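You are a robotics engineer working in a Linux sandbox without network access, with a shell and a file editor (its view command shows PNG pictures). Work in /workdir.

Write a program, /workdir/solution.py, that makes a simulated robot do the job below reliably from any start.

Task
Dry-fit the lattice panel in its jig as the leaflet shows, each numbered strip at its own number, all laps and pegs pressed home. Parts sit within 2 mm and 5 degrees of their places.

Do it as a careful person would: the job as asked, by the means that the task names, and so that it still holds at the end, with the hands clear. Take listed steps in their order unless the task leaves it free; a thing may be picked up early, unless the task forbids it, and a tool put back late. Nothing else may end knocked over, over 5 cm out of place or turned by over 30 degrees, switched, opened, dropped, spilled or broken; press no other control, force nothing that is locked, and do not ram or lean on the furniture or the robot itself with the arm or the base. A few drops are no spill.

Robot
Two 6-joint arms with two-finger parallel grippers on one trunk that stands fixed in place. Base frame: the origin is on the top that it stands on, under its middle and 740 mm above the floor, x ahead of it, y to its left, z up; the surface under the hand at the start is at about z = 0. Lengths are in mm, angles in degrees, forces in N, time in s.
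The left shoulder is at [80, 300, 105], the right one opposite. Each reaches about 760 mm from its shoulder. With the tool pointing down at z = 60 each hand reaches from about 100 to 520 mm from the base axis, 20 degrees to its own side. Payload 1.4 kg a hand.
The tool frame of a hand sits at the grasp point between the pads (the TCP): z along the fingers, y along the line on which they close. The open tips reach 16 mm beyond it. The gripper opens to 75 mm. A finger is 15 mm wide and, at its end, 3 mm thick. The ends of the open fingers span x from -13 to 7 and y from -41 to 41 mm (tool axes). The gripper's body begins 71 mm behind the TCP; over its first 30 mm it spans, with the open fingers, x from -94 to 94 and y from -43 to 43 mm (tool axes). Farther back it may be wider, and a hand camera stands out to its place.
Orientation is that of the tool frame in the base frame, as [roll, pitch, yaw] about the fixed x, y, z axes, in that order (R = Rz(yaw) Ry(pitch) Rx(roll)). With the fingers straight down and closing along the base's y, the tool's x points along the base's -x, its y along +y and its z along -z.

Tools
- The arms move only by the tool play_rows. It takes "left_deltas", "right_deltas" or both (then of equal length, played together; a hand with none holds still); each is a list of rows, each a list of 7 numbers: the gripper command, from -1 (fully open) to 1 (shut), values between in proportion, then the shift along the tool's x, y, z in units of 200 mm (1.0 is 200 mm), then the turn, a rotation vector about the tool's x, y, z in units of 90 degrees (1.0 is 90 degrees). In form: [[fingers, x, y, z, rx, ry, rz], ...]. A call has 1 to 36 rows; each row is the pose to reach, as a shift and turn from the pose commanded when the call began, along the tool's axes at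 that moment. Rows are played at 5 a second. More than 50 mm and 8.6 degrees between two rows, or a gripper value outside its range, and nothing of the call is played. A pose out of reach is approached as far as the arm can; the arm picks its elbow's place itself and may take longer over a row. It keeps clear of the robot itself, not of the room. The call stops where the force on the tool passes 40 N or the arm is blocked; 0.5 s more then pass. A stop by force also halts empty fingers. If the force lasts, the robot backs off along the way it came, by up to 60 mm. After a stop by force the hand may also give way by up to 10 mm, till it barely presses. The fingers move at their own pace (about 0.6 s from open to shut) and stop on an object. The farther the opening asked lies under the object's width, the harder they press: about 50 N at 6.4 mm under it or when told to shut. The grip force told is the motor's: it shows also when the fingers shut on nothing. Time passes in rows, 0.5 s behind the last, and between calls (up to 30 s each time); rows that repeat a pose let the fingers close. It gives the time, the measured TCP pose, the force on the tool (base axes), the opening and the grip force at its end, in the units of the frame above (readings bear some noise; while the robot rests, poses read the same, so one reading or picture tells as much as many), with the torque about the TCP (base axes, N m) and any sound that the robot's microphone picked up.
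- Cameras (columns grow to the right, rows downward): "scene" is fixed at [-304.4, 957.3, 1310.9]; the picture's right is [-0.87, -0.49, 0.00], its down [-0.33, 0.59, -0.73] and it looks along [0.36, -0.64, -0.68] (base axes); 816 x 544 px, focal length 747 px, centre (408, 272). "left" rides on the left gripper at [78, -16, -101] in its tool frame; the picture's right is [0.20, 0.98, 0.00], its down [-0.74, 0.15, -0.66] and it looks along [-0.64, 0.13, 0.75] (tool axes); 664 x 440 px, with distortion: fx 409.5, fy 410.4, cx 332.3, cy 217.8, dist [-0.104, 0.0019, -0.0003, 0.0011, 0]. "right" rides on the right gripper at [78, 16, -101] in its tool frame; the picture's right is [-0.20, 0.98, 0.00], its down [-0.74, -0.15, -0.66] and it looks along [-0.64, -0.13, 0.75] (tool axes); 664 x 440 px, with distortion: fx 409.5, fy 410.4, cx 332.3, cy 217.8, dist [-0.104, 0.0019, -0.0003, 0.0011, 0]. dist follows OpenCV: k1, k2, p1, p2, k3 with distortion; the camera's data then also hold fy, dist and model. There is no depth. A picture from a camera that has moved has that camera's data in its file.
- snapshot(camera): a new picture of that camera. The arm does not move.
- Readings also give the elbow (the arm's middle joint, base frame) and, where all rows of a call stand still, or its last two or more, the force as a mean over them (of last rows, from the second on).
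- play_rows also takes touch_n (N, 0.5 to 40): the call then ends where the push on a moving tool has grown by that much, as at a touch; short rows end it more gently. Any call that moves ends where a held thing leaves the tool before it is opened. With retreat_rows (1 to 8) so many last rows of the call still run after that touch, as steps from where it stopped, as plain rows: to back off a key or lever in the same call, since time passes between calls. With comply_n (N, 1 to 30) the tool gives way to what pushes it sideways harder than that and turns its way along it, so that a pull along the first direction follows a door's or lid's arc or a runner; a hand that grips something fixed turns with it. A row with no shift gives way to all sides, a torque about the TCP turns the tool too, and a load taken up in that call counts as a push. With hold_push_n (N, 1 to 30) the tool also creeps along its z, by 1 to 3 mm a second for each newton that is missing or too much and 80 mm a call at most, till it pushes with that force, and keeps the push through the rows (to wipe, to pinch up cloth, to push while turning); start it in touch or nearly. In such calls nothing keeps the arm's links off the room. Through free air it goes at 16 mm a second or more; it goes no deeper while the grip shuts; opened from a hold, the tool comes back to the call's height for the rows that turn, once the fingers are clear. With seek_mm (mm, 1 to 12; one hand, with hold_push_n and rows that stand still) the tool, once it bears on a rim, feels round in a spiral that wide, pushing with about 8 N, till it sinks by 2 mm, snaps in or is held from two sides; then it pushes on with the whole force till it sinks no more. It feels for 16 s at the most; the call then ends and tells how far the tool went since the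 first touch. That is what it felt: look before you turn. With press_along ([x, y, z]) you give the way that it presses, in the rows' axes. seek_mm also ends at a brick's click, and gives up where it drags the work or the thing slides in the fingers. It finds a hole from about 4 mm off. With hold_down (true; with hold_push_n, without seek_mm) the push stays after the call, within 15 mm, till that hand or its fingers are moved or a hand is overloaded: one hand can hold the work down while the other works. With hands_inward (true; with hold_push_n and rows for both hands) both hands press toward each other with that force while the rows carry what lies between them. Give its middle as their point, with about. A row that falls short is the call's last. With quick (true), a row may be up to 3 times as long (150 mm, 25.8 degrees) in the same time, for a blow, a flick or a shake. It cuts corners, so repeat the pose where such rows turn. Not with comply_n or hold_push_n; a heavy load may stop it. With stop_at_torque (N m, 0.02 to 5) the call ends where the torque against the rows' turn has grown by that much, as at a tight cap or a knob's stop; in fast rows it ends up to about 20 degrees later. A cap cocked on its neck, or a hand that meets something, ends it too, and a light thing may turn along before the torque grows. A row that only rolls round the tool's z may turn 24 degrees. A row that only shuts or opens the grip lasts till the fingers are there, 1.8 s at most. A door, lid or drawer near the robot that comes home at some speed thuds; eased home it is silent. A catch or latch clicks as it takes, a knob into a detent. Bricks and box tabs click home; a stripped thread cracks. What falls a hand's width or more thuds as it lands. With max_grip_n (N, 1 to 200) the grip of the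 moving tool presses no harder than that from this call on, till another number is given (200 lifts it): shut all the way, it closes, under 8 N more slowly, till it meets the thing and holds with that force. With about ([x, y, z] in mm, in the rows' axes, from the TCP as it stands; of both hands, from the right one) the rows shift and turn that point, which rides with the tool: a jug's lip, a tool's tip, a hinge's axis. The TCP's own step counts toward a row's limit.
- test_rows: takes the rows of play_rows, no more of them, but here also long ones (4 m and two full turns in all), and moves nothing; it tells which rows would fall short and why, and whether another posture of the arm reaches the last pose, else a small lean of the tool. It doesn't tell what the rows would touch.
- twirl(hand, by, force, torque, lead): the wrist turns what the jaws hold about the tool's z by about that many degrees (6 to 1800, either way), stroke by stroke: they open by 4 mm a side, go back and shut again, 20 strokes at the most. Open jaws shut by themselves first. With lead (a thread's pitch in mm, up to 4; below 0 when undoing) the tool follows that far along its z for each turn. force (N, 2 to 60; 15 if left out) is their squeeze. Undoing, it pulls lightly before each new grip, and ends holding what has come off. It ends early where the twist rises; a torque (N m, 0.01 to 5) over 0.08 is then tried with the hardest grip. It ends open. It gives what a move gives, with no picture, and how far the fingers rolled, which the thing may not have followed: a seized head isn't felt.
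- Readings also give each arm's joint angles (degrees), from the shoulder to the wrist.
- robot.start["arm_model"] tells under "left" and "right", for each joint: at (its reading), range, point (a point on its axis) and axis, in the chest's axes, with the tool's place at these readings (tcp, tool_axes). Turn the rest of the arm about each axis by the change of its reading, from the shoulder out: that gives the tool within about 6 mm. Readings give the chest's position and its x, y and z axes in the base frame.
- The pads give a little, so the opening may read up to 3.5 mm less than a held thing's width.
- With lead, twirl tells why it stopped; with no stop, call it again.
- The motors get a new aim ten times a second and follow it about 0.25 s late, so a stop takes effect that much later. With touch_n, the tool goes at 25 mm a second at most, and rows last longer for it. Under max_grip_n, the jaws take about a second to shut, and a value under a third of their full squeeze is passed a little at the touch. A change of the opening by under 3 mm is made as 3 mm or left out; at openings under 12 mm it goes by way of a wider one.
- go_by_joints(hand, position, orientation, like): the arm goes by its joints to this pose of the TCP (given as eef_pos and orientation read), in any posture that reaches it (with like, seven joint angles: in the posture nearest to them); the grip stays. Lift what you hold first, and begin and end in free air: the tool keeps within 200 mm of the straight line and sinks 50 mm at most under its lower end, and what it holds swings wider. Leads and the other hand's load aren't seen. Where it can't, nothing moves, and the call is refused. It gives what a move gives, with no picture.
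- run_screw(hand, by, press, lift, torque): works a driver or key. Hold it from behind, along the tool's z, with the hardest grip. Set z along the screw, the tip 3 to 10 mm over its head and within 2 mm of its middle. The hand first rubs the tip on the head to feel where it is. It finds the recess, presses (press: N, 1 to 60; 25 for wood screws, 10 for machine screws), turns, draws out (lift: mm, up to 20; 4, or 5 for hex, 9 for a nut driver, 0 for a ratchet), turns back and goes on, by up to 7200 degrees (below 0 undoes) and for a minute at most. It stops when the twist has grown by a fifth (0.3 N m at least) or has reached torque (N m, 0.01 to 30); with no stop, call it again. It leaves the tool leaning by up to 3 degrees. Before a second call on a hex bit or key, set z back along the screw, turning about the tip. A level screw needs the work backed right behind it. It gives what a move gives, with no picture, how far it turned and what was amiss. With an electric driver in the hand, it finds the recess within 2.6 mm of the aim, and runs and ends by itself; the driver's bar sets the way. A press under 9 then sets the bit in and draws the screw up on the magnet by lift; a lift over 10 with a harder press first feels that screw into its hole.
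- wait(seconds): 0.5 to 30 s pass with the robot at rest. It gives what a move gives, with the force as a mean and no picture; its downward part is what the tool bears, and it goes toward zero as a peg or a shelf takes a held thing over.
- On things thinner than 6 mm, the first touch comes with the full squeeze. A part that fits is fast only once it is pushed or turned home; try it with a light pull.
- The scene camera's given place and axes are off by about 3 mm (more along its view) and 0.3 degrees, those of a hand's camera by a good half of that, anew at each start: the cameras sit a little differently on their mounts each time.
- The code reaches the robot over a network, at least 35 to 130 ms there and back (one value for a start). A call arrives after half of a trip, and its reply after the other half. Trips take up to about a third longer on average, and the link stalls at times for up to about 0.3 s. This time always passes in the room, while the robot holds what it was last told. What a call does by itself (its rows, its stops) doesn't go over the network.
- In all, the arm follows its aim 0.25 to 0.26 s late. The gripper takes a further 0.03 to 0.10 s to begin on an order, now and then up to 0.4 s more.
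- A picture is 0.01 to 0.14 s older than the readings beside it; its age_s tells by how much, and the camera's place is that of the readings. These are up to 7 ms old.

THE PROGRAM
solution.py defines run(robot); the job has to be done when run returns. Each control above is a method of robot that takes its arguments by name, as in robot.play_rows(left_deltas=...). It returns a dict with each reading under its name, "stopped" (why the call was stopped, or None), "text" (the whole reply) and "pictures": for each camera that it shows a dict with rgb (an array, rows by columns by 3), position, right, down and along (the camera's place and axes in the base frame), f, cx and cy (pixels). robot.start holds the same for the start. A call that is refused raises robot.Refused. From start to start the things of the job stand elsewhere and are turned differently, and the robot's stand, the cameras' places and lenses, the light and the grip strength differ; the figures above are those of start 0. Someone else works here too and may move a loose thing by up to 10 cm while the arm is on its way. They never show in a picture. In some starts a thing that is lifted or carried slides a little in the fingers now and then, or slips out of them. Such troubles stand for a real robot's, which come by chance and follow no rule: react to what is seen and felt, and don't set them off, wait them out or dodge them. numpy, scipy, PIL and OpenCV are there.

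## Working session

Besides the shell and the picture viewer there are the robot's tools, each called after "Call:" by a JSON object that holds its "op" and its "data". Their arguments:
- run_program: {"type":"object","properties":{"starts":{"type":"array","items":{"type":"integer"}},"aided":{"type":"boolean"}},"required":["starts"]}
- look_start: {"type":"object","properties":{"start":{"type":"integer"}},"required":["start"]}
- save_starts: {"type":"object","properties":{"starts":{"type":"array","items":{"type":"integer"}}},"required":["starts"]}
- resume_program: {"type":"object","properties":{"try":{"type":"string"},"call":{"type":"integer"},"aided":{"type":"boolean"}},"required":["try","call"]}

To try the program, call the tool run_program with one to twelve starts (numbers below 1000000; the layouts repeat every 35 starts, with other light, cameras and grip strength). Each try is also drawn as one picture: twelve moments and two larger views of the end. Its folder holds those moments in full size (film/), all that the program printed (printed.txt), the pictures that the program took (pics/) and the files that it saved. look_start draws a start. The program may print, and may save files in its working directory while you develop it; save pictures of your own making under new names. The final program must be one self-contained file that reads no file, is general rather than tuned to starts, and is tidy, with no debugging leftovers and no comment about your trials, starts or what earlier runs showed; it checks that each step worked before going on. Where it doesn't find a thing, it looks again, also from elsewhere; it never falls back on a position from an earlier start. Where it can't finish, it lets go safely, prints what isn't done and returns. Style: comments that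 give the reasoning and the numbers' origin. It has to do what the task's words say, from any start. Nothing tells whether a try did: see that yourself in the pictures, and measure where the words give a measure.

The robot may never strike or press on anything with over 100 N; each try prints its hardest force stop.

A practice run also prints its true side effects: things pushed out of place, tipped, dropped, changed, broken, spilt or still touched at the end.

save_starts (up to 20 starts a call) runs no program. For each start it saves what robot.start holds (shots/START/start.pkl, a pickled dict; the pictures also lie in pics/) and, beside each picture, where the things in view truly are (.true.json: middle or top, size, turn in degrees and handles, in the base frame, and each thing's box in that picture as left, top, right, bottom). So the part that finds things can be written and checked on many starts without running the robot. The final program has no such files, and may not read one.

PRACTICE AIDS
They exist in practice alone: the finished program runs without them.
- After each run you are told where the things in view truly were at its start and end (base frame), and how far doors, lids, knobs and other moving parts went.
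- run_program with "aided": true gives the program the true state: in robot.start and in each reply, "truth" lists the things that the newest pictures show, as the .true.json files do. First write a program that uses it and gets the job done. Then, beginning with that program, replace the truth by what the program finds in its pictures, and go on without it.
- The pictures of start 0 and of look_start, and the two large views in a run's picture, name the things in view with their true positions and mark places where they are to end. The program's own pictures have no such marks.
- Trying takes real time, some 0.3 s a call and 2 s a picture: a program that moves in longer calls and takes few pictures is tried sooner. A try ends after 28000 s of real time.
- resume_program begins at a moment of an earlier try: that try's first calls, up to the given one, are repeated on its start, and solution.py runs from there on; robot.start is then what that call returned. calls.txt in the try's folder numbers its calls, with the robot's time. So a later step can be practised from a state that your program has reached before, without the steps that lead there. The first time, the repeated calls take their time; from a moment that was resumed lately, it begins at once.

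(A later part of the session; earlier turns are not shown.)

```bash
cd /workdir && cat src/d_arm.py
```

```text
# ------------------------------------------------------------------------------------------------
# An arm's build: the joint axes of robot.start['arm_model'], the gripper as pictures show it
# ------------------------------------------------------------------------------------------------

SIDES = {'left': 1, 'right': -1}
UPPER_ARM, FOREARM, WRIST = 264, (-60, 245), 74
DOWN = turn(Y, 180)                     # tool axes with the fingers pointing down
TOOL = shift(-44, 0, -166.3) @ DOWN     # the TCP lies 44 mm beside the roll axis
TIP = 16                                # from the TCP to the fingertips
TIPS = [(-6, 0, TIP), (5.5, 0, TIP)]    # their back and front corners
# Where the hand cameras are told to sit, in the tool's axes.
MOUNTS = {'left': twist([78.4, -15.8, -101.5, -34.354, -27.971, 74.70]),
          'right': twist([78.4, 15.9, -101.5, -29.514, -36.2475, 96.824])}
# The joints' ranges; the elbow is straight at 14 degrees, and is kept well bent.
LOWEST, HIGHEST = np.array([-148, -88, 26, -88, -88, -118]), np.array([148, 118, 175, 88, 88, 118])


def links(q):
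    """The frames behind the six joints, seen from the arm's root; the last one is the tool's."""
    q = np.moveaxis(q, -1, 0)
    return list(itertools.accumulate(
        [turn(Z, q[0]), shift(20) @ turn(Y, q[1]), shift(z=UPPER_ARM) @ turn(Y, q[2]),
         shift(FOREARM[0], 0, FOREARM[1]) @ turn(Y, q[3] - 180), shift(z=-WRIST) @ turn(X, q[4]),
         turn(Z, q[5]) @ TOOL], np.matmul))


def joints(tool):
    """The joint angles for a tool pose seen from the root, elbow up; NaN where out of reach."""
    flange = tool @ inv(TOOL)
    x, y, z = np.moveaxis(flange[..., :3, 3], -1, 0)
    swing = np.arctan2(y, x)
    M = turn(Z, -np.degrees(swing)) @ flange
    pitch = np.arctan2(M[..., 0, 2], M[..., 2, 2])
    out, high = np.hypot(x, y) - 20 + WRIST * np.sin(pitch), z + WRIST * np.cos(pitch)
    forearm = np.hypot(*FOREARM)
    cosine = (out ** 2 + high ** 2 - UPPER_ARM ** 2 - forearm ** 2) / (2 * UPPER_ARM * forearm)
    bend = np.arccos(np.where(np.abs(cosine) <= 1, cosine, np.nan))
    shoulder = np.arctan2(out, high) - np.arctan2(forearm * np.sin(bend),
                                                  UPPER_ARM + forearm * cosine)
    elbow = bend + np.arctan2(-FOREARM[0], FOREARM[1])
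    return np.degrees(np.stack([swing, shoulder, elbow, pitch + np.pi - shoulder - elbow,
                                np.arcsin(-M[..., 1, 2].clip(-1, 1)),
                                np.arctan2(M[..., 1, 0], M[..., 1, 1])], -1))


def leeway(q):
    """Degrees to the nearest joint limit."""
    return np.nan_to_num(np.minimum(q - LOWEST, HIGHEST - q).min(-1), nan=-99)


def torques(frames, point, force):
    """What a force at a point does to each joint (N m), all seen from the arm's root."""
    axes = np.stack([T[..., :3, axis] for T, axis in zip(frames, (Z, Y, Y, Y, X))]
                    + [-frames[5][..., :3, Z]], -2)
    pivots = np.stack([T[..., :3, 3] for T in frames[:5] + frames[4:5]], -2)
    return (np.cross(point[..., None, :] - pivots, force) * axes).sum(-1) / 1000


def own_weight(q):
    """The joint torques of the arm's own weight. Rough masses do, as only their trend is used."""
    frames = links(q)
    _, shoulder, elbow, wrist, yaw, tool = (T[..., :3, 3] for T in frames)
    masses = ((1, (shoulder + elbow) / 2, 1.4), (2, (elbow + wrist) / 2, 1), (3, yaw, .4),
              (5, .36 * tool + .64 * yaw, .9))
    return sum(torques(frames, point, (0, 0, -9.81 * kg)) * (np.arange(6) <= last)
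               for last, point, kg in masses)


# A finger by its cross-sections: tool z, x of its back edge, thickness. Its front is at x = 5.5.
FINGER = np.array([(16, -6, 2.7), (-10, -22, 8.5), (-35, -48, 19), (-62, -94, 30)])


def gripper_shape(opening):
    """What the gripper hides in its own camera's picture, with 2 mm to spare."""
    shape = Shape()
    for side in (-1, 1):
        rings = [[(x, side * (opening / 2 + y), z + 2) for x in (back - 2, 7.5)
                  for y in (-2, thickness + 2)] for z, back, thickness in FINGER]
        for lower, upper in zip(rings, rings[1:]):
            shape.hull(lower + upper, BLACK)
        shape.hull([(x, side * y, z) for x in (-94, 7.5) for z in (-52, -80)
                    for y in (opening / 2 - 2, opening / 2 + 29)], BLACK)
    shape.hull([(x, y - opening / 2, z) for x in (-3, 7) for y in (-28, 38) for z in (-61, -75)],
               BLACK)
    shape.hull([(x, y, z) for x in (0, 5) for y in (-70, 70) for z in (-68, -90)], BLACK)
    return shape


def finger_balls(opening):
    """Balls (x, y, z, radius) that fill the fingers, in the tool's axes."""
    balls = []
    for z in (14.6, 11, 6.5, 1, -6, -14, -24, -37, -54):
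        back, thickness = (np.interp(-z, -FINGER[:, 0], FINGER[:, k]) for k in (1, 2))
        radius = thickness / 2
        balls += [(x, sign * (opening / 2 + radius), z, radius) for sign in (-1, 1)
                  for x in np.linspace(back + radius, 5.5 - radius, 4)]
    return np.array(balls)


def hand_balls(side, opening):
    """The same for the whole hand with its camera; the bulky bits get some room."""
    balls = [(x, y, -77, 19) for x in (-80, -44, -8) for y in (-32, 0, 32)]
    balls += [(-44, 0, z, 38) for z in (-110, -145)]
    balls += [(x, -SIDES[side] * 16, -115, radius) for x, radius in ((20, 16), (50, 23), (87, 25))]
    return np.vstack([finger_balls(opening), balls])


def own_room(q, balls, radii=(36, 40, 35)):
    """The gap from balls that ride on the tool to the arm's own foot, shoulder and upper arm."""
    frames, gaps = links(q), []
    for link, zs, radius in zip((0, 1, 1), ((-105, 0), (0, 0), (0, UPPER_ARM)), radii):
        local = apply(inv(frames[link]) @ frames[5], balls[:, :3])
        local[..., 2] -= local[..., 2].clip(*zs)
        gaps.append((norm(local, axis=-1) - balls[:, 3]).min(-1) - radius)
    return np.min(gaps, 0)


# Balls that fill the arm, for each link of links() in its own axes, with 5 mm to spare.
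LINK_BALLS = {1: [(0, 0, z, 45) for z in (70, 135, 200)] + [(0, 0, 264, 62)],
              2: [(-55, 0, 35, 55), (-60, 0, 105, 43), (-60, 0, 175, 40), (-60, 0, 245, 45)],
              3: [(0, 0, -WRIST, 42), (85, 0, -WRIST, 46)]}
# What else the robot keeps its hands off, in the base frame, as test_rows shows it: the mast, and a
# box around each arm's foot and plate.
KEEP_OUT = [capsule((0, 0, 0), (0, 0, 24), 48), capsule((0, 0, 24), (0, 0, 86), 30),
            *(block((34, 86), (y - 101, y + 101), (0, 52)) for y in (-300, 300))]
# Folded up and back, the arm is clear of the bench, of the walls and of the other arm's work.
PARKED = np.array([20, -45, 100, 84, 0, 0])


class Calibration:
    """Where the tool truly is for given readings, learnt from pictures of the jig.

    The unknowns, six of each, with what is usual for these arms: the pose of the root, the
    joints' zero errors, their bending under load (degrees per N m), their play (degrees to either
    side), and the pose of the camera on its mount.
    """

    USUAL = np.array([0] * 12 + [0, .04, 0, .75, .8, 0] + [.13, .04, .03, .05, .06, .03] + [0] * 6)
    SPREAD = np.array([8, 8, 5, .7, .7, .7, 1.5, 1, 1, 2.5, 3, 3, 0, .04, .06, .3, .3, 0,
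                       .06, .03, .03, .03, .03, .03, 1.2, 1.2, 1.2, .17, .17, .17])
    SCATTER = np.array([.3, .3, .3, .06, .06, .06])  # what this model leaves unexplained

    def __init__(self, root, mount):
        self.nominal_root, self.nominal_mount = root, mount
        self.z = np.zeros(len(self.USUAL))  # the unknowns, in units of their spread
        self.covariance = np.eye(len(self.z))
        self.sightings = []

    def unknowns(self, z=None):
        return np.split(self.USUAL + self.SPREAD * (self.z if z is None else z), 5, -1)

    @property
    def root(self):
        return self.nominal_root @ twist(self.unknowns()[0])

    @property
    def mount(self):
        return self.nominal_mount @ twist(self.unknowns()[4])

    def true_joints(self, q, heading=0, z=None):
        _, zero, bending, play, _ = self.unknowns(z)
        return q + zero + bending * own_weight(q) - play * heading

    def readings(self, true, heading=0):
        q = 2 * true - self.true_joints(true, heading)
        return q + true - self.true_joints(q, heading)

    def tool(self, q, heading=0):
        return self.root @ links(self.true_joints(q, heading))[-1]

    def camera(self, q, heading, z):
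        root, *_, mount = self.unknowns(z)
        return (self.nominal_root @ twist(root) @ links(self.true_joints(q, heading, z))[-1]
                @ self.nominal_mount @ twist(mount))

    def slopes(self, q, heading):
        """The camera's poses for stacked readings, and their twists for each unknown."""
        step = 1e-3
        trials = self.z + np.vstack([0 * self.z, step * np.eye(len(self.z))])
        cameras = self.camera(q[:, None], heading[:, None], trials)
        twists = untwist(inv(cameras[:, :1]) @ cameras[:, 1:])
        return cameras[:, 0], twists.swapaxes(1, 2) / step

    def expect(self, q, heading):
        """The camera's pose, and the covariance of a twist about it."""
        (camera,), (J,) = self.slopes(q[None], heading[None])
        return camera, J @ self.covariance @ J.T + variances(*2 * self.SCATTER)

    def learn(self, q, heading, camera, information):
        """Adds a measured camera pose. Those taken near the newest one count most."""
        self.sightings.append((q, heading, camera, np.linalg.inv(information + 1e-6 * np.eye(6))))
        qs, headings, cameras, covariances = (np.array(a) for a in zip(*self.sightings))
        distance = np.tanh(norm(qs - q, axis=1) / 30)
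        firmness = np.linalg.inv(covariances + variances(*self.SCATTER)
                                 * (1 + 8 * distance[:, None, None]))
        for count in range(4):
            expected, J = self.slopes(qs, headings)
            misses = untwist(inv(expected) @ cameras)
            # A sighting that stays four deviations off counts half: it may be a false fit.
            surprise = np.einsum('ni,nij,nj->n', misses, firmness, misses) * (count > 0)
            weighted = J.swapaxes(1, 2) @ firmness / (1 + surprise / 16)[:, None, None]
            self.covariance = np.linalg.inv((weighted @ J).sum(0) + np.eye(len(self.z)))
            self.z = self.z + self.covariance @ ((weighted @ misses[..., None]).sum(0)[:, 0]
                                                 - self.z)


class Trouble(Exception):
    """A step didn't go as planned; the caller looks again and makes a new plan."""


class Arm:
    """Moves one arm along paths of joint readings. Poses given to it are true world poses."""

    FRICTION = np.array([.18, .55, .35, .22, .22, .25])  # degrees by which the joints trail
    STIFFNESS = np.radians([80, 80, 80, 10, 10, 10])  # N m per degree of that trailing

    def __init__(self, robot, side):
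        self.robot, self.side = robot, side
        self.root = shift(60, 300 * SIDES[side], 105)  # in the base frame
        self.calibration = self.load = None
        self.heading = np.zeros(6)  # which way each joint last moved, -1 to 1
        self.opening = 75
        self.read(robot.start)
        self.plan = self.aim = self.q  # where the joints should be, and what they are told
        self.adrift = True             # the pose that the robot counts rows from isn't known

    def read(self, reply):
        axes = Rotation.from_euler('xyz', reply[self.side + '_orientation'], degrees=True)
        self.q = joints(inv(self.root) @ pose(reply[self.side + '_eef_pos'], axes.as_matrix()))
        self.gap, self.posture = reply[self.side + '_opening'], reply[self.side + '_joint angles']
        self.force = np.array(reply[self.side + '_contact_force'])  # dev

    @property
    def tool(self):
        return self.calibration.tool(self.q, self.heading)

    @property
    def planned(self):
        return self.calibration.tool(self.plan, self.heading)

    def solve(self, tools, heading=0):
        true = joints(inv(self.calibration.root) @ tools)
        return self.calibration.readings(true, heading)

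    def allowance(self, q, opening):
        """How much nearer to itself the robot lets the hand come, give or take 6 mm."""
        balls = np.vstack([hand_balls(self.side, opening)[-14:],
                           finger_balls(opening) + (0, 0, 0, 8)])  # it is wary of the fingers
        middles = apply(self.root @ links(q)[-1], balls[:, :3])
        gaps = Space(None, KEEP_OUT).distance(middles.reshape(-1, 3)).reshape(middles.shape[:-1])
        return np.minimum(own_room(q, balls), (gaps - balls[:, 3]).min(-1))

    def rows(self, aims):
        """The arguments of play_rows for some joint aims."""
        steps = untwist(inv(links(self.aim)[-1]) @ links(aims)[-1])
        grip = np.full(len(aims), 1 - self.opening / 37.5)
        return {self.side + '_deltas': np.c_[grip, steps[:, :3] / 200, steps[:, 3:] / 90].tolist()}

    def permits(self, aims):
        """Whether the robot would follow some aims. It is asked only where that is in doubt."""
        return (self.allowance(aims, self.gap).min() > 20 and leeway(aims).min() > 1
                or 'fall short' not in self.robot.test_rows(**self.rows(aims))['text'])

    def anchor(self):
        """Rows count from the commanded pose; go_by_joints is the way to set that outright."""
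        tool = self.root @ links(self.plan)[-1]
        angles = Rotation.from_matrix(tool[:3, :3]).as_euler('xyz', degrees=True)
        try:
            self.read(self.robot.go_by_joints(hand=self.side, position=tool[:3, 3].tolist(),
                                              orientation=angles.tolist(), like=self.posture))
        except self.robot.Refused:
            return
        self.aim, self.adrift = self.plan, False

    def play(self, aims):
        """Sends joint aims as rows, five a second, with more in between where steps are long."""
        tools = links(np.array([self.aim, *aims]))[-1]
        steps = untwist(inv(tools[:-1]) @ tools[1:])
        counts = np.maximum(norm(steps[:, :3], axis=1) / 46, norm(steps[:, 3:], axis=1) / 8) + 1
        aims = np.vstack([np.linspace(a, b, int(count) + 1)[1:]
                          for a, b, count in zip([self.aim, *aims], aims, counts)])
        for start in range(0, len(aims), 36):
            batch, before = aims[start:start + 36], self.q
            try:
                reply = self.robot.play_rows(**self.rows(batch))
            except self.robot.Refused as refusal:
                self.plan = self.aim
                raise Trouble(f'the {self.side} arm refused a move: {refusal}')
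            self.read(reply)
            # A joint turns back only once its aim has crossed the band of friction.
            follower = before
            for aim in batch:
                moved = follower.clip(aim - self.FRICTION, aim + self.FRICTION) - follower
                follower, self.heading = follower + moved, (self.heading + moved / .15).clip(-1, 1)
            self.aim = batch[-1]
            if reply['stopped'] or 'out of reach' in reply['text']:
                self.plan = self.aim = self.q
                self.adrift = True
                raise Trouble(reply['stopped'] or f'the {self.side} arm fell short of its aim')
            if self.load and not self.holds(*self.load):
                self.plan = self.aim
                raise Trouble(f'the {self.load[0].kind.name} has slipped out of the fingers')

    def follow(self, path):
        """Plays a path with each aim a little ahead of its joint, to make up for the friction."""
        lead = (self.aim - self.plan - self.bearing(self.plan)).clip(-self.FRICTION, self.FRICTION)
        aims = []
        for step in np.diff([self.plan, *path], axis=0):
            lead = (lead + step / .08 * self.FRICTION).clip(-self.FRICTION, self.FRICTION)
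            aims.append(lead)
        self.plan = path[-1]
        self.play(path + np.array(aims) + self.bearing(path))

    def bearing(self, q):
        """How far the aims have to lie beyond the joints to carry the load."""
        if not self.load:
            return 0
        part, seat = self.load
        frames = links(q)
        return torques(frames, (frames[-1] @ seat)[..., :3, 3], (0, 0, part.kind.weight)) \
            / self.STIFFNESS

    def sweep(self, waypoints):
        """Goes through waypoints by the joints, easing in and out so that no corner is cut."""
        path = []
        for a, b in zip([self.plan, *waypoints], waypoints):
            tools = links(np.linspace(a, b, 11))[-1]
            steps = untwist(inv(tools[:-1]) @ tools[1:])
            # Rows may be 50 mm and 8.6 degrees apart; the easing is 1.5 times as fast mid-way.
            rows = 15 * max(norm(steps[:, :3], axis=1).max() / 42,
                            norm(steps[:, 3:], axis=1).max() / 7.2)
            t = np.linspace(0, 1, int(rows) + 3)[1:, None]
            path += list(a + (b - a) * t * t * (3 - 2 * t))
        self.follow(np.array(path + path[-1:]))

    def line(self, target, step=8):
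        """The readings along a straight line of the tool, so many mm apart at the most."""
        start = self.planned
        way = untwist(inv(start) @ target)
        count = int(max(norm(way[:3]) / step, norm(way[3:]) / step * 3)) + 1
        path = self.solve(start @ twist(way * np.arange(1, count + 1)[:, None] / count),
                          self.heading)
        if leeway(path).min() < 0:
            raise Trouble(f'the {self.side} arm does not reach that far')
        return path

    def move(self, target, step=8):
        path = self.line(target, step)
        self.follow(np.vstack([path, path[-1]]))

    def descend(self, tool, heights):
        """Comes down over a pose in stages, each making up for half of what the last one missed.

        That leaves about 0.6 mm of error. Returns the pose to aim at in place of tool.
        """
        trim = np.zeros(6)
        for height in heights:
            self.move(up(tool, height) @ twist(trim), step=3)
            trim = (trim - untwist(inv(up(tool, height)) @ self.tool) / 2).clip(-3, 3)
        return tool @ twist(trim)

    def exert(self, T, loads, target=None):
        """Pushes at T, by rows of forces and a torque about its z.

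        The tool meanwhile stays as planned, or goes on to a target nearby.
        """
        frames = links(self.calibration.true_joints(self.plan))
        T = inv(self.calibration.root) @ T
        units = [torques(frames, T[:3, 3], T[:3, axis]) for axis in (X, Y, Z)]
        units.append(torques(frames, T[:3, 3] + 1000 * T[:3, X], T[:3, Y]) - units[Y])
        end = self.plan if target is None else self.line(target)[-1]
        path, self.plan = np.linspace(self.plan, end, len(loads)), end
        # The aims lie centimetres beside the tool. Where they would come too close to the robot,
        # first the sideways push is cut back, and then the rest.
        shares = (np.linspace(2, 0, 13)[:, None, None] - (1, 1, 0, 0)).clip(0, 1)
        trials = path + self.bearing(end) + shares * loads @ np.array(units) / self.STIFFNESS
        room = np.minimum(self.allowance(trials, self.gap), 4 * leeway(trials))
        for margin in (-6, -2, 2, 6, 12, np.inf):
            allowed = room > margin
            allowed[-1] = True
            aims = trials[allowed.argmax(0), np.arange(len(loads))]
            if self.permits(aims):
                break
        self.play(aims)

    def relax(self):
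        """Takes all push off the joints."""
        self.plan = self.q
        if self.adrift:
            self.anchor()
        self.play([self.q] * 2)

    def grip(self, opening):
        """Moves the fingers. Aims that lead would let the arm creep on as they shake it."""
        self.opening, self.plan = opening, self.q
        self.play([self.q] * 3)

    def holds(self, part, seat):
        return -3.6 < self.gap - part.kind.span(inv(seat)) < 2  # the pads give by up to 3.5 mm

    def offset(self, T):
        """Where the held part is, as a twist from T."""
        return untwist(inv(T) @ self.tool @ self.load[1])
```

```bash
cd /workdir && cat src/g_workshop.py
```

```text
# ------------------------------------------------------------------------------------------------
# What is known about the bench, and how the arms look at it
# ------------------------------------------------------------------------------------------------

class Part:
    """One piece of the kit, and what is known about it."""

    def __init__(self, kind):
        self.kind = kind            # as it stands or lies now
        self.pose = None            # on the bench, in a rack or in the jig; None if held or lost
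        self.fitted = False
        self.tallies = np.zeros(7)  # summed evidence for the numbers 1 to 7

    @property
    def thing(self):
        return self.kind.shape, self.pose

    @property
    def loose(self):
        return self.pose is not None and not self.fitted

    @property
    def number(self):
        """The number on a cross strip, once it has been read beyond doubt."""
        second, best = np.sort(self.tallies)[-2:]
        return int(self.tallies.argmax()) + 1 if best > .8 and best - second > .05 else None


class Workshop:
    """Keeps track of the parts, and moves the arms about to look at them."""

    CELL = 12

    def __init__(self, robot):
        self.robot = robot
        self.arms = [Arm(robot, side) for side in SIDES]
        self.parts = [Part(kind) for kind in KINDS for _ in range(kind.count)]
        self.base = None   # the base frame's pose in the world
        self.views = {}    # each camera's last picture
        self.setbacks = 0  # since the last part went in
        self.astray = []   # the kinds of which a part has gone astray, and so may have toppled
        self.glimpses = []  # the last surveys that showed what may be a dropped peg
        self.unseen = list(STOCK)  # slots that are taken to be full until they have been seen
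        # How much each cell of the bench is worth a look, and how often it has had one in vain.
        x0, x1, y0, y1 = BENCH_AREA
        cells = np.array(list(itertools.product(range(x0 + 20, x1 - 20, self.CELL),
                                                range(y0 + 20, y1 - 20, self.CELL), [12])))
        self.cells = cells[heights_of([LEAFLET], cells) < 1]
        self.interest = np.ones(len(self.cells))
        self.puzzled = np.zeros(len(self.cells))

    # ---- the model ----

    def things(self, without=None):
        return FIXTURE + [LEAFLET] + [part.thing for part in self.parts
                                      if part.pose is not None and part is not without]

    def body(self):
        """The robot's mast, and the plates that the arms are screwed to."""
        blocks = [capsule((0, 0, 0), (0, 0, 32), 49), capsule((0, 0, 32), (0, 0, 85), 35),
                  capsule((0, 0, 90), (-155, 0, 550), 25),
                  capsule((-155, 0, 550), (-110, 0, 690), 80)]
        blocks += [block((24, 96), (y - 100, y + 100), (0, 1)) for y in (-300, 300)]
        return [(self.base @ frame, half, radius) for frame, half, radius in blocks]

    def blocks(self, without=None):
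        """Obstacles other than the arms."""
        return self.body() + blocks_of(self.things(without) + [ROOM])

    def taken(self, T):
        return any(part.pose is not None and norm(part.pose[:3, 3] - T[:3, 3]) < 12
                   for part in self.parts)

    def other(self, arm):
        return self.arms[1 - self.arms.index(arm)]

    def space(self, arm, without=None, q=None, low=0):
        """The obstacles for an arm, with the other one parked or in the posture q."""
        other = self.other(arm)
        q = self.parking(other) if q is None else q
        frames = [other.calibration.root @ T for T in links(other.calibration.true_joints(q))]
        balls = {0: [(0, 0, -90, 40), (0, 0, -45, 40), (20, 0, 0, 42)], **LINK_BALLS,
                 5: hand_balls(other.side, other.opening)[-22:]}
        # The robot refuses to bring one arm much closer than 25 mm to the other.
        limbs = [(frames[k] @ pose(ball[:3]), np.zeros(3), ball[3] + 25)
                 for k in balls for ball in balls[k]]
        limbs.append((frames[5] @ shift(-10, 0, -10), np.array([16, 45, 26]), 15))
        if other.load:
            part, seat = other.load
            limbs += [(frames[5] @ seat @ T, half, 5) for T, half, _ in part.kind.shape.blocks]
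        return Space(arm, self.blocks(without) + limbs + [floor_at(low)])

    def missing(self, kind=None):
        held = [arm.load[0] for arm in self.arms if arm.load]
        return [part for part in self.parts
                if part.pose is None and part not in held and kind in (None, part.kind)]

    def wonder(self, points, radius, worth):
        """Makes the cells near some points worth a look."""
        points = points[::len(points) // 200 + 1]
        near = norm(self.cells[:, None, :2] - points[:, :2], axis=2).min(1) < radius
        self.interest[near] = np.maximum(self.interest[near], worth * .4 ** self.puzzled[near])
        return near

    def lose(self, part):
        """A part isn't where it was; someone may have moved it by up to 10 cm."""
        self.wonder(apply(part.pose, part.kind.shape.corners), 110, 30)
        part.__init__(part.kind.upright)
        self.astray, self.glimpses = self.astray + [part.kind], []

    # ---- moving about ----

    @staticmethod
    def parking(arm):
        return PARKED * (SIDES[arm.side], 1, 1, 1, 1, 1.)

    def travel(self, arm, goal, opening=None, alone=True):
        """Takes an arm to a posture, keeping clear of everything; the other arm parks first."""
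        other = self.other(arm)
        if alone and np.abs(other.plan - self.parking(other)).max() > 1:
            self.travel(other, self.parking(other), alone=False)
        if arm.adrift:
            arm.anchor()
        opening = arm.opening if opening is None or arm.load else opening
        load = arm.load and (arm.load[0].kind, arm.load[1])
        width = arm.gap if load else max(opening, arm.opening)
        # Until an arm is calibrated, its fingertips may be 25 mm from where they are read.
        margins = (16, 9) if len(arm.calibration.sightings) > 1 else (45, 30)
        space = self.space(arm, q=other.q, low=FENCE + 2)  # a part may have been put anywhere
        way = next(filter(None, (space.route(goal, width, load, m) for m in margins)), None)
        if way is None:
            raise Trouble(f'no free way for the {arm.side} arm')
        arm.opening = opening
        arm.sweep(way)
        arm.anchor()  # over many calls, the commanded pose can creep away by millimetres

    def look_at(self, points, arms=None, distances=(230, 330), variety=0., merit=from_above):
        """Takes a picture from where a free hand sees the points best."""
        options = []
        for arm in arms or [arm for arm in self.arms if not arm.load]:
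            q, worth = viewpoints(arm, self.views[arm.side], points, distances, 12, merit)
            worth *= 1 - np.abs(q - arm.plan).max(1, initial=0) / 1500
            for seen, *_ in arm.calibration.sightings[-5:]:
                worth *= 1 - variety * np.exp(-(norm(q - seen, axis=1) / 70) ** 2)
            best = np.argsort(-worth)[:60]
            margin = 25 if len(arm.calibration.sightings) > 1 else 55
            if len(best):
                free = self.space(arm).clearance(q[best], 12) > margin
                options += [(worth[k], arm, q[k]) for k in best[free][:3]]
        for _, arm, q in sorted(options, key=lambda option: -option[0]):
            try:
                self.travel(arm, q, 12)
            except Trouble:
                continue
            return self.look(arm)
        raise Trouble('no place to look from')

    # ---- looking ----

    def look(self, arm):
        """A picture from a hand. Whatever shows of the jig in it also calibrates that arm."""
        view = View(self.robot.snapshot(camera=arm.side)['pictures'][arm.side])
        view.grey, self.views[arm.side] = self.views[arm.side].grey, view
        calibration = arm.calibration
        arm.q = joints(inv(arm.root) @ view.told @ inv(MOUNTS[arm.side]))
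        hand = [(gripper_shape(arm.gap), pose())]
        if arm.load:
            hand.append((arm.load[0].kind.shape, arm.load[1]))

        def aim(camera):
            view.camera = camera
            view.hand = [(shape, camera @ inv(calibration.mount) @ T) for shape, T in hand]

        camera, doubt = calibration.expect(arm.q, arm.heading)
        aim(camera)
        known = [part for part in self.parts if part.pose is not None]
        landmarks = FIXTURE + [part.thing for part in known if part.fitted]
        others = [LEAFLET] + [part.thing for part in known if not part.fitted] + view.hand
        if len(calibration.sightings) < 2:
            others += STOCK
        else:
            doubt = 4 * doubt
        fit = Fit(view, landmarks, others, camera, doubt)
        view.anchored = fit.share > .45 and fit.count > (50 if calibration.sightings else 200)
        if view.anchored:
            aim(camera @ inv(twist(fit.x)))
            calibration.learn(arm.q, arm.heading, view.camera, fit.information)
        return view

    def recheck(self, view, part):
        """Measures a part anew. If it isn't about where it was, it is lost; says which."""
        survey, kind = Survey(view, self.things(part)), part.kind
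        if kind is LYING_PEG:
            if not survey.shows_well(kind, part.pose):  # the fingers may hide all of it
                return True
            near = RANDOM.normal(middle(kind, part.pose)[:3, 3], 2, (5000, 3))
            stance, T, scores = find_peg(self.glimpses + [survey] * 2, near)
            if stance is not kind or scores[-1] < .5 or kind.apart(T, part.pose) > 8:
                self.lose(part)
                return False
            part.pose = max(T @ kind.alike, key=lambda U: U[:3, X] @ part.pose[:3, X])
            return True
        along = .02 if kind is LONG else 2  # from close above, a long strip is the same all along
        spread = (along, 2, 2, 4, 1, 1) if tilted(part.pose) else (along, 2, 1, .2, .2, 1)
        found = survey.match(kind, part.pose, spread)
        # Notches repeat, so a part that has been moved along itself still fits quite well.
        guesses = [(kind, part.pose @ shift(k * PITCH)) for k in range(-3, 4)
                   if kind.length > 4 * PITCH]
        if found is None or any(
                score > 1.05 * found[0] + 6 and kind.apart(T, found[1]) > 20
                for score, _, T in survey.ranked(guesses, spread)):
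            self.lose(part)
            return False
        part.pose = found[1]
        return True

    def enter(self, kind, T):
        """Notes where a missing part has turned up; says whether one of that kind was missing."""
        for part in self.parts if not self.missing(kind.upright) else []:
            if part.kind.upright is kind.upright and part.loose \
                    and norm(part.pose[:3, 3] - T[:3, 3]) < 120:
                self.lose(part)  # it may be the one that was moved here
        for part in self.missing(kind.upright)[:1]:
            # A peg that is taken to stand on its block is in a hole there, 11 mm lower.
            slots = [slot for slot in SLOTS.get(kind, [])
                     if kind.apart(slot, T) < (14 if kind is PEG else 6)]
            part.kind, part.pose = kind, (slots + [T])[0]
            return True
        return False

    def identify(self, survey, patch):
        """Enters the part that a patch of red wood is, if that is clear; says whether it was."""
        stances = [kind for kind in STANCES if kind.upright is not PEG
                   and (kind in KINDS or kind.upright in self.astray)]
        # Toppled or tilted, a part has to fit better to be believed.
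        found = [(score * (1 - .1 * (kind not in KINDS) - .1 * tilted(T)), kind, T)
                 for score, kind, T in survey.explanations(patch, stances)]
        score, kind, T = max(found, key=lambda each: each[0], default=(0, None, None))
        if score < 20:
            return False
        rivals = [(other, U) for each, other, U in found if each > .92 * score - 4
                  and (other is not kind or kind.apart(T, U) > 12)]
        if rivals or not survey.shows_well(kind, T):
            for other, U in rivals + [(kind, T)]:
                self.wonder(apply(U, other.shape.corners), 20, 100)
            return False
        return self.enter(kind, T)

    def identify_peg(self, survey, patch):
        """The same for a pale patch. Two looks from 20 degrees apart have to show a peg there."""
        surveys, count = self.glimpses + [survey], 10000
        heights = RANDOM.uniform(3, survey.points[patch, 2].max() + 20, (count, 1))
        kind, T, scores = find_peg(
            surveys, survey.view.on_plane(RANDOM.choice(survey.rays[patch], count), heights))
        sights = unit(np.array([each.view.camera[:3, 3] for each in surveys]) - T[:3, 3])
        second = scores[sights @ sights[-1] < np.cos(np.radians(20))].max(initial=0)
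        return min(scores[-1], second) > .6 and self.enter(kind, T)

    def take_stock(self, view):
        """Updates all that is known about the loose parts from a hand's picture."""
        def surveyed():
            return Survey(view, self.things() + self.unseen)

        survey = surveyed()
        around = grown(np.any([p for p in survey.strays() if survey.area[p].sum() > 400], 0)
                       & survey.on_bench, 3)
        for part in self.parts:
            if part.loose and survey.shows_well(part.kind, part.pose):
                silhouette = survey.silhouette(part.kind, part.pose)
                if survey.coloured(part.kind, silhouette) < .3:
                    self.lose(part)
                elif (silhouette & around).any() and part.kind in (STILE, RAIL):
                    self.recheck(view, part)
        for kind, slots in SLOTS.items():
            spread = (.3 if kind is PEG else 1.2, .4, .4, .3, .3, .3)
            for slot in slots:
                if self.missing(kind) and not self.taken(slot) and survey.shows_well(kind, slot):
                    unseen = [thing for thing in self.unseen if thing[1] is not slot]
                    closer = Survey(view, self.things() + unseen)
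                    poses = slot @ IN_SLOT[:3 if kind in self.astray and kind is not PEG else 1]
                    found = [(result[0], T) for T in poses
                             if (result := closer.match(kind, T, spread))]
                    if found:
                        self.missing(kind)[0].pose = max(found, key=lambda each: each[0])[1]
                        self.unseen = unseen
                    elif closer.coloured(kind, closer.silhouette(kind, slot)) < .3:
                        self.unseen = unseen
        survey = surveyed()
        while any(self.identify(survey, patch) for patch in survey.strays()[:4]):
            survey = surveyed()
        strays = survey.strays()
        # Pegs are only sought outside their block once it has been seen.
        if len(self.missing(PEG)) > sum(shape is PEG.shape for shape, _ in self.unseen):
            glimpse = [survey] if survey.strays(pale=True) else []
            while any(self.identify_peg(survey, patch) for patch in survey.strays(pale=True)[:4]):
                survey = surveyed()
            self.glimpses = (self.glimpses + glimpse)[-3:]
            strays += survey.strays(pale=True)
        for part in self.parts:
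            if part.kind is CROSS and part.loose:
                self.read_number(view, part)

        xy, depth = view.project(self.cells)
        seen = view.inside(xy, 15) & (depth < 500) & (view.camera[2, 3] > .45 * depth)
        seen[seen] = cast(view.camera, view.hand + [LEAFLET], xy[seen])[0] > depth[seen] - 5
        self.interest[seen] *= .02
        for patch in strays:
            self.puzzled[self.wonder(view.on_plane(survey.rays[patch], 12), 45, 100)] += 1

    def read_number(self, view, part):
        scores = tally_scores(view, part.pose, self.things(part) + view.hand)
        if scores is not None and scores.max() > part.tallies.max():
            part.tallies = scores

    def read_numbers(self):
        """Looks closer at the cross strips whose numbers are in doubt."""
        for _ in range(10):
            strips = [part for part in self.parts if part.kind is CROSS and part.pose is not None]
            numbers = [part.number for part in strips]
            doubtful = [part for part in strips if not part.fitted
                        and (part.number is None or numbers.count(part.number) > 1)]
            if not doubtful:
                return
            for part in doubtful:
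                part.tallies = np.zeros(7)
            bars = [(x, 0, CROSS.height) for x in (-16, 0, 16)]
            points = np.vstack([apply(part.pose, bars) for part in doubtful])
            view = self.look_at(points, distances=(150, 230), variety=.5)
            for part in doubtful:  # the bars are only read where a strip is known to a millimetre
                if Survey(view, self.things(part)).shows_well(CROSS, part.pose):
                    self.recheck(view, part)
            self.take_stock(view)

    def scan_scene(self):
        """Notes where the scene camera, too coarse to tell parts apart, shows unexplained wood."""
        view = View(self.robot.snapshot(camera='scene')['pictures']['scene'])
        view.camera, view.grey = self.views['scene'].camera, self.views['scene'].grey
        survey = Survey(view, self.things())
        for patch in survey.strays():
            self.wonder(view.on_plane(survey.rays[patch], 9), 25, 100)

    def search(self, wanted):
        """Looks about until the wanted parts are found, or it seems no use."""
        for attempt in range(36):
            kinds = [part.kind for part in wanted if part.pose is None]
            if not kinds:
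                return
            if attempt % 12 == 6:
                self.scan_scene()
            if attempt == 18:
                self.astray, self.unseen = self.astray + kinds, []
            slots = [slot[:3, 3] for kind in kinds for slot in SLOTS.get(kind, [])
                     if not self.taken(slot)]
            if slots and attempt % 6 == 3:
                points = np.array(slots) + (0, 0, 20)
            else:
                self.interest = np.maximum(self.interest, .01)
                chosen = RANDOM.choice(len(self.cells), 400, p=self.interest / self.interest.sum())
                points = self.cells[chosen]
                self.interest[chosen] *= .7  # some can't be seen from anywhere
            try:
                self.take_stock(self.look_at(points, variety=.4))
            except Trouble:
                continue

    def begin(self):
        """Finds the jig, and calibrates both arms on it."""
        self.views = {name: View(picture) for name, picture in self.robot.start['pictures'].items()}
        jig = find_jig(self.views['scene'])
        for arm in self.arms:  # up and back, which is safe wherever things stand
            arm.anchor()
            arm.sweep([raised(arm.plan, 80), self.parking(arm)])
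        for swing in (0, 40, -40):  # the left arm may stand between the scene camera and the jig
            if swing:
                self.arms[0].sweep([PARKED + (swing, 0, 0, 0, 0, 0.)])
            view = View(self.robot.snapshot(camera='scene')['pictures']['scene'])
            found = find_jig(view)
            if found is not None:
                jig, self.views['scene'] = found, view
                break
        if jig is None:
            raise Trouble('the jig was not found')
        self.base = inv(jig)
        for arm in self.arms:
            arm.calibration = Calibration(self.base @ arm.root, MOUNTS[arm.side])
        self.scan_scene()
        self.wonder(np.array(PEG_SLOTS)[:, :3, 3], 25, 200)  # too pale to show in that picture
        for arm in self.arms:
            # The jig's half and the racks on this arm's side, from five different directions.
            ys = (-190, 50) if arm.side == 'right' else (50, 420)
            points = np.array(list(itertools.product(np.linspace(-110, 170, 8),
                                                     np.linspace(*ys, 8), [FENCE])))
            for _ in range(12):
                view = self.look_at(points, arms=[arm], distances=(200, 330), variety=.9)
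                if len(arm.calibration.sightings) > 2:
                    self.take_stock(view)
                if len(arm.calibration.sightings) == 5:
                    break
            else:
                raise Trouble(f'the {arm.side} camera does not make out the jig')
        # The arms now know better than the scene camera where the robot stands.
        misses = [(arm.calibration.root - self.base @ arm.root)[:3, 3] for arm in self.arms]
        self.base = pose(np.mean(misses, 0) * (1, 1, 0)) @ self.base
```

```bash
cd /workdir && cat src/b_things.py
```

```text
# ------------------------------------------------------------------------------------------------
# The kit and the room. All sizes were measured in pictures from the robot's cameras.
# ------------------------------------------------------------------------------------------------

BENCH, PINE, PLY, WOOD, DOWEL, INK, STEEL, HOLE, BLACK, PAPER = range(10)
COLOURS = np.array([(100, 104, 102), (178, 152, 88), (182, 165, 128), (135, 90, 68),
                    (160, 120, 82), (100, 84, 40), (125, 125, 112), (45, 30, 24), (50, 50, 48),
                    (170, 170, 160)], float)

PITCH = 36        # of the lattice
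TALLY = 3.7       # from one tally bar to the next, on the jig and on the strips
FLOOR = 12        # the jig's floor
FENCE = 18        # top of its fences
POCKET = (83.5, 173.5)               # half the room between the fences, along x and y
BENCH_AREA = (-395, 425, -600, 600)  # x from and to, y from and to


class Shape:
    """Convex pieces to draw, points on their edges to measure, and blocks to keep clear of."""

    def __init__(self):
        self.pieces, self.blocks = [], []
        self.corners = np.zeros((0, 3))
        self.edges = np.zeros((0, 7))  # point, direction, material if it outlines a flat mark

    def hull(self, corners, material):
        corners = np.asarray(corners, float)
        planes = np.unique(ConvexHull(corners).equations.round(6), axis=0)
        self.pieces.append((corners, planes, material))
        self.corners = np.vstack([self.corners, corners])

    def line(self, a, b, step=3.1, mark=-1):
        a, b = np.array(a, float), np.array(b, float)
        count = max(1, round(norm(b - a) / step))
        rows = [np.r_[a + (b - a) * (k + .5) / count, (b - a) / norm(b - a), mark]
                for k in range(count)]
        self.edges = np.vstack([self.edges, rows])

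    def loft(self, rings, material, step=3.1):
        """A convex piece through polygons of equally many corners."""
        self.hull(np.vstack(rings), material)
        for ring in rings:
            for a, b in zip(ring, np.roll(ring, 1, 0)):
                self.line(a, b, step)
        for lower, upper in zip(rings, rings[1:]):
            for a, b in zip(lower, upper):
                self.line(a, b, step)

    def box(self, xs, ys, zs, material, step=3.1):
        outline = [(xs[0], ys[0]), (xs[1], ys[0]), (xs[1], ys[1]), (xs[0], ys[1])]
        self.loft([[(x, y, z) for x, y in outline] for z in zs], material, step)

    def disc(self, x, y, z, radius, material, facing=1):
        rim = circle(radius, z)[::facing] + (x, y, 0)
        for a, b in zip(rim, np.roll(rim, 1, 0)):
            self.line(b, a, mark=material)

    def edges_at(self, T):
        return np.c_[apply(T, self.edges[:, :3]), self.edges[:, 3:6] @ T[:3, :3].T,
                     self.edges[:, 6]]

    def moved(self, T):
        shape = Shape()
        for corners, _, material in self.pieces:
            shape.hull(apply(T, corners), material)
        shape.edges = self.edges_at(T)
        return shape


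def circle(radius, z):
    angles = np.radians(np.arange(0, 360, 30))
    return np.c_[radius * 1.02 * np.cos(angles), radius * 1.02 * np.sin(angles), np.full(12, z)]


def lands(half, cuts, width):
    """The stretches of -half..half that are left between cuts of that width."""
    ends = [-half] + [cut + side * width / 2 for cut in cuts for side in (-1, 1)] + [half]
    return list(zip(ends[::2], ends[1::2]))


def block(xs, ys, zs):
    """An obstacle: pose of its middle, half sizes, and a radius that it is blown up by."""
    return pose(np.mean([xs, ys, zs], 1)), np.ptp([xs, ys, zs], axis=1) / 2, 0


def capsule(a, b, radius):
    a, b = np.array(a, float), np.array(b, float)
    axes = np.linalg.svd((b - a)[None])[2].T
    return pose((a + b) / 2, axes), np.array([norm(b - a) / 2, 0, 0]), radius


def blocks_of(things):
    """The obstacles that some things make; a thing is a pair of a shape and its pose."""
    return [(T @ frame, half, radius)
            for shape, T in things for frame, half, radius in shape.blocks]


def floor_at(z):
    return block((-2000, 2000), (-2000, 2000), (-200, z))


NUMBER_Y = {n: (4 - n) * PITCH for n in range(1, 8)}
CROSS_SLOTS = [shift(25 + 41 * k, 290, 7) @ turn(Z, 90) for k in range(-3, 4)]
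LONG_SLOTS = [shift(170 + 19 * k, 0, 7) @ turn(Z, 90) for k in (-1, 1)]
# A strip that falls back into its slot may also come to rest on one edge, leaning by 21 degrees.
IN_SLOT = np.array([pose(), *(shift(0, side, 1.1) @ turn(X, 21 * side) for side in (-1, 1))])
PEG_SLOTS = [shift(25 + 45 * k, 405, 5) for k in (-1.5, -.5, .5, 1.5)]
CORNERS = [shift(x, y, FLOOR) for y in (-157, 157) for x in (67, -67)]


def jig_shape():
    """A plywood base with four fences, their screws, and the tallies that number the places."""
    shape = Shape()
    base = (-111.5, 111.5), (-189.5, 189.5), (0, FLOOR)
    shape.box(*base, PLY, 6)
    shape.blocks.append(block(*base))
    for side in (-1, 1):
        for axis, outer, half in ((X, 109.5, 187.5), (Y, 187.5, POCKET[X])):
            inner = POCKET[axis]  # with a lead-in chamfer, 1.6 wide and 2.1 high
            profile = np.array([(inner, FLOOR), (outer, FLOOR), (outer, FENCE),
                                (inner + 1.6, FENCE), (inner, FENCE - 2.1)]) * (side, 1)
            shape.loft([np.insert(profile, 1 - axis, end, 1) for end in (-half, half)], PINE, 5)
            spans = [(side * inner, side * outer), (-half, half)][::1 - 2 * axis]
            shape.blocks.append(block(*spans, (FLOOR, FENCE)))
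        for y in (-165.2, 165.2):
            shape.disc(side * 97.5, y, FENCE, 3.6, STEEL)
        for number, place in NUMBER_Y.items():
            for y in place + TALLY * (np.arange(number) - (number - 1) / 2):
                shape.line((side * 87, y, FENCE), (side * 92, y, FENCE), 2.5, INK)
    return shape


def rack_shape(slots, half_x, half_y, half_slot):
    """A board of 12 mm with slots along y, 7.5 wide and 5 deep."""
    shape = Shape()
    x, y = np.mean(slots, 0)[:2, 3]
    xs = (x - half_x, x + half_x)
    shape.box(xs, (y - half_y, y + half_y), (0, 7), PINE, 6)
    shape.blocks.append(block(xs, (y - half_y, y + half_y), (0, 12)))
    for a, b in lands(half_x, [slot[0, 3] - x for slot in slots], 7.5):
        shape.box((x + a, x + b), (y - half_slot, y + half_slot), (7, 12), PINE, 6)
    for side in (-1, 1):
        shape.box(xs, (y + side * half_slot, y + side * half_y), (7, 12), PINE, 6)
    return shape


def peg_block_shape():
    shape = Shape()
    spans = (-65, 115), (389, 421), (0, 16)
    shape.box(*spans, PINE, 4)
    shape.blocks.append(block(*spans))
    return shape


def leaflet_shape():
    """The leaflet leans back behind the long strips. It only hides things and is in the way."""
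    shape = Shape()
    shape.hull([(x, y, z) for x, z in ((212, 0), (390, 260), (425, 260), (425, 0))
                for y in (-220, 220)], PAPER)
    face = shift(215) @ turn(Y, 36) @ shift(60, 0, 150)
    shape.blocks.append((face, np.array([60, 218, 155]), 0))
    return shape


def room_shape():
    """What else an arm could reach."""
    shape = Shape()
    far = (-2000, 2000)
    shape.blocks = [block((428, 900), far, far),                # the wall behind the leaflet
                    block(far, (-1200, -608), far),             # the wall beside the loose parts
                    block((-220, 430), (625, 1500), (0, 50)),   # the kit on the next table
                    block((200, 430), (690, 1500), (0, 260))]   # and its leaflet
    return shape


def frame_shape(half, shoulder, notches, lap):
    """A stile or rail: 32 x 16, notches 7 deep on its +y side, a half lap at each end."""
    shape = Shape()
    shape.box((-shoulder, shoulder), (-16, 9), (0, 16), WOOD)
    for xs in lands(shoulder, notches, 7.2):
        shape.box(xs, (9, 16), (0, 16), WOOD)
    for side in (-1, 1):
        shape.box((side * shoulder, side * half), (-16, 16), lap, WOOD)
        for z, facing in zip(lap, (-1, 1)):
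            shape.disc(side * (half - 16), 0, z, 4.1, HOLE, facing)
    return shape


def strip_shape(half, notches, back, teeth):
    """A strip of 6 x 18 on edge: unbroken over the heights of back, notched over those of teeth."""
    shape = Shape()
    shape.box((-half, half), (-3, 3), back, WOOD)
    for xs in lands(half, notches, 6.8):
        shape.box(xs, (-3, 3), teeth, WOOD)
    return shape


def peg_shape():
    shape = Shape()
    shape.loft([circle(2.8, 0), circle(4, 1.5), circle(4, 33.5), circle(2.8, 35)], DOWEL)
    return shape


class Kind:
    """A kind of part. Its frame lies under its middle, with x along its length.

    holds: where along x the fingers find unbroken sides; depth: how far down they may reach
    before a rack or fence is in the way; alike: the turns that leave the part as it was; firm: the
    push that brings it home.
    """

    def __init__(self, name, count, shape, holds, depth, alike, firm=12):
        self.name, self.count, self.shape = name, count, shape
        self.holds, self.depth, self.alike, self.firm = holds, depth, alike, firm
        self.length, self.width, self.height = np.ptp(shape.corners, axis=0)
        self.weight = 5.5e-6 * self.length * self.width * self.height  # hardwood, less the notches
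        shape.blocks.append(block(*zip(shape.corners.min(0), shape.corners.max(0))))
        self.upright, self.origin = self, pose()
        self.flips = (0, 180) if len(alike) == 1 else (0,)  # the ways round that differ

    def apart(self, A, B):
        """How far the part's corners move, at the most, between two poses."""
        moves = apply(A @ self.alike, self.shape.corners) - apply(B, self.shape.corners)
        return norm(moves, axis=2).max(1).min()

    def span(self, held):
        """The part's size between the fingers, for a tool pose on it."""
        return self.length if abs(held[X, Y]) > .7 else self.width

    def toppled(self, tumble, hold, depth, alike=(0,)):
        """The same part as it may lie after a fall; origin is where its upright frame is then."""
        corners = apply(tumble, self.shape.corners)
        low, high = corners.min(0), corners.max(0)
        origin = shift(*-(low + high)[:2] / 2, -low[2]) @ tumble
        kind = Kind(self.name, self.count, self.shape.moved(origin), (-hold, hold), depth,
                    turn(Z, alike))
        kind.upright, kind.origin = self, origin
        return kind


SEVEN, TWO = sorted(NUMBER_Y.values()), (-PITCH / 2, PITCH / 2)
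STILE = Kind('stile', 2, frame_shape(173, 140.6, SEVEN, (0, 8)),
             (-90, -54, -18, 18, 54, 90), 8, turn(Z, [0]))
RAIL = Kind('rail', 2, frame_shape(83, 50.4, TWO, (8, 16)), (-36, 0, 36), 8, turn(Z, [0]))
PEG = Kind('peg', 4, peg_shape(), (0,), 14, turn(Z, np.arange(0, 360, 10)), firm=27)
CROSS = Kind('cross strip', 7, strip_shape(57.5, TWO, (0, 8.7), (8.7, 18)),
             (-34, -5, 0, 5, 34), 10.5, turn(Z, [0, 180]))
LONG = Kind('long strip', 2, strip_shape(147.5, SEVEN, (9.3, 18), (0, 9.3)),
            (-90, -54, -18, 18, 54, 90), 10.5, turn(Z, [0, 180]))
KINDS = (STILE, RAIL, PEG, CROSS, LONG)
# Toppled parts are taken off their middles, which leaves room for the other hand.
LYING_PEG = PEG.toppled(turn(Y, 90), 11, 7, (0, 180))
STANCES = [*KINDS, LYING_PEG,
           *(kind.toppled(turn(X, roll), hold, 10)
             for kind, hold in ((STILE, 54), (RAIL, 36)) for roll in (90, 180, 270)),
           *(kind.toppled(turn(X, roll), hold, depth, alike)
             for kind, hold in ((CROSS, 34), (LONG, 54))
             for roll, depth, alike in ((90, 5, (0,)), (180, 10.5, (0, 180))))]
SLOTS = {CROSS: CROSS_SLOTS, LONG: LONG_SLOTS, PEG: PEG_SLOTS}

FIXTURE = [(shape, pose()) for shape in (
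    jig_shape(), rack_shape(CROSS_SLOTS, 140, 66, 59.5), rack_shape(LONG_SLOTS, 30, 162, 149.5),
    peg_block_shape())]
LEAFLET, ROOM = (leaflet_shape(), pose()), (room_shape(), pose())


class Step:
    """A step of the leaflet.

    places: pose by number or name. ledges: the heights over its place at which a part may catch.
    aside: how far along its y it is offered, where a chamfer of the jig allows for that.
    """

    def __init__(self, kind, places, ledges, aside=0.):
        self.kind, self.places, self.ledges, self.aside = kind, places, ledges, aside


STEPS = [
    Step(STILE, {'far': shift(67, 0, FLOOR) @ turn(Z, 90),
                 'near': shift(-67, 0, FLOOR) @ turn(Z, -90)}, (6,), aside=1),
    Step(RAIL, {'right': shift(0, -157, FLOOR),
                'left': shift(0, 157, FLOOR) @ turn(Z, 180)}, (8,), aside=-.3),
    Step(PEG, dict(zip(('far right', 'near right', 'far left', 'near left'), CORNERS)), (16,)),
    Step(CROSS, {number: shift(0, y, FLOOR) for number, y in NUMBER_Y.items()}, (16,)),
    Step(LONG, {'far': shift(PITCH / 2, 0, FLOOR) @ turn(Z, 90),
                'near': shift(-PITCH / 2, 0, FLOOR) @ turn(Z, 90)}, (18, 16, 8.7)),
]
```

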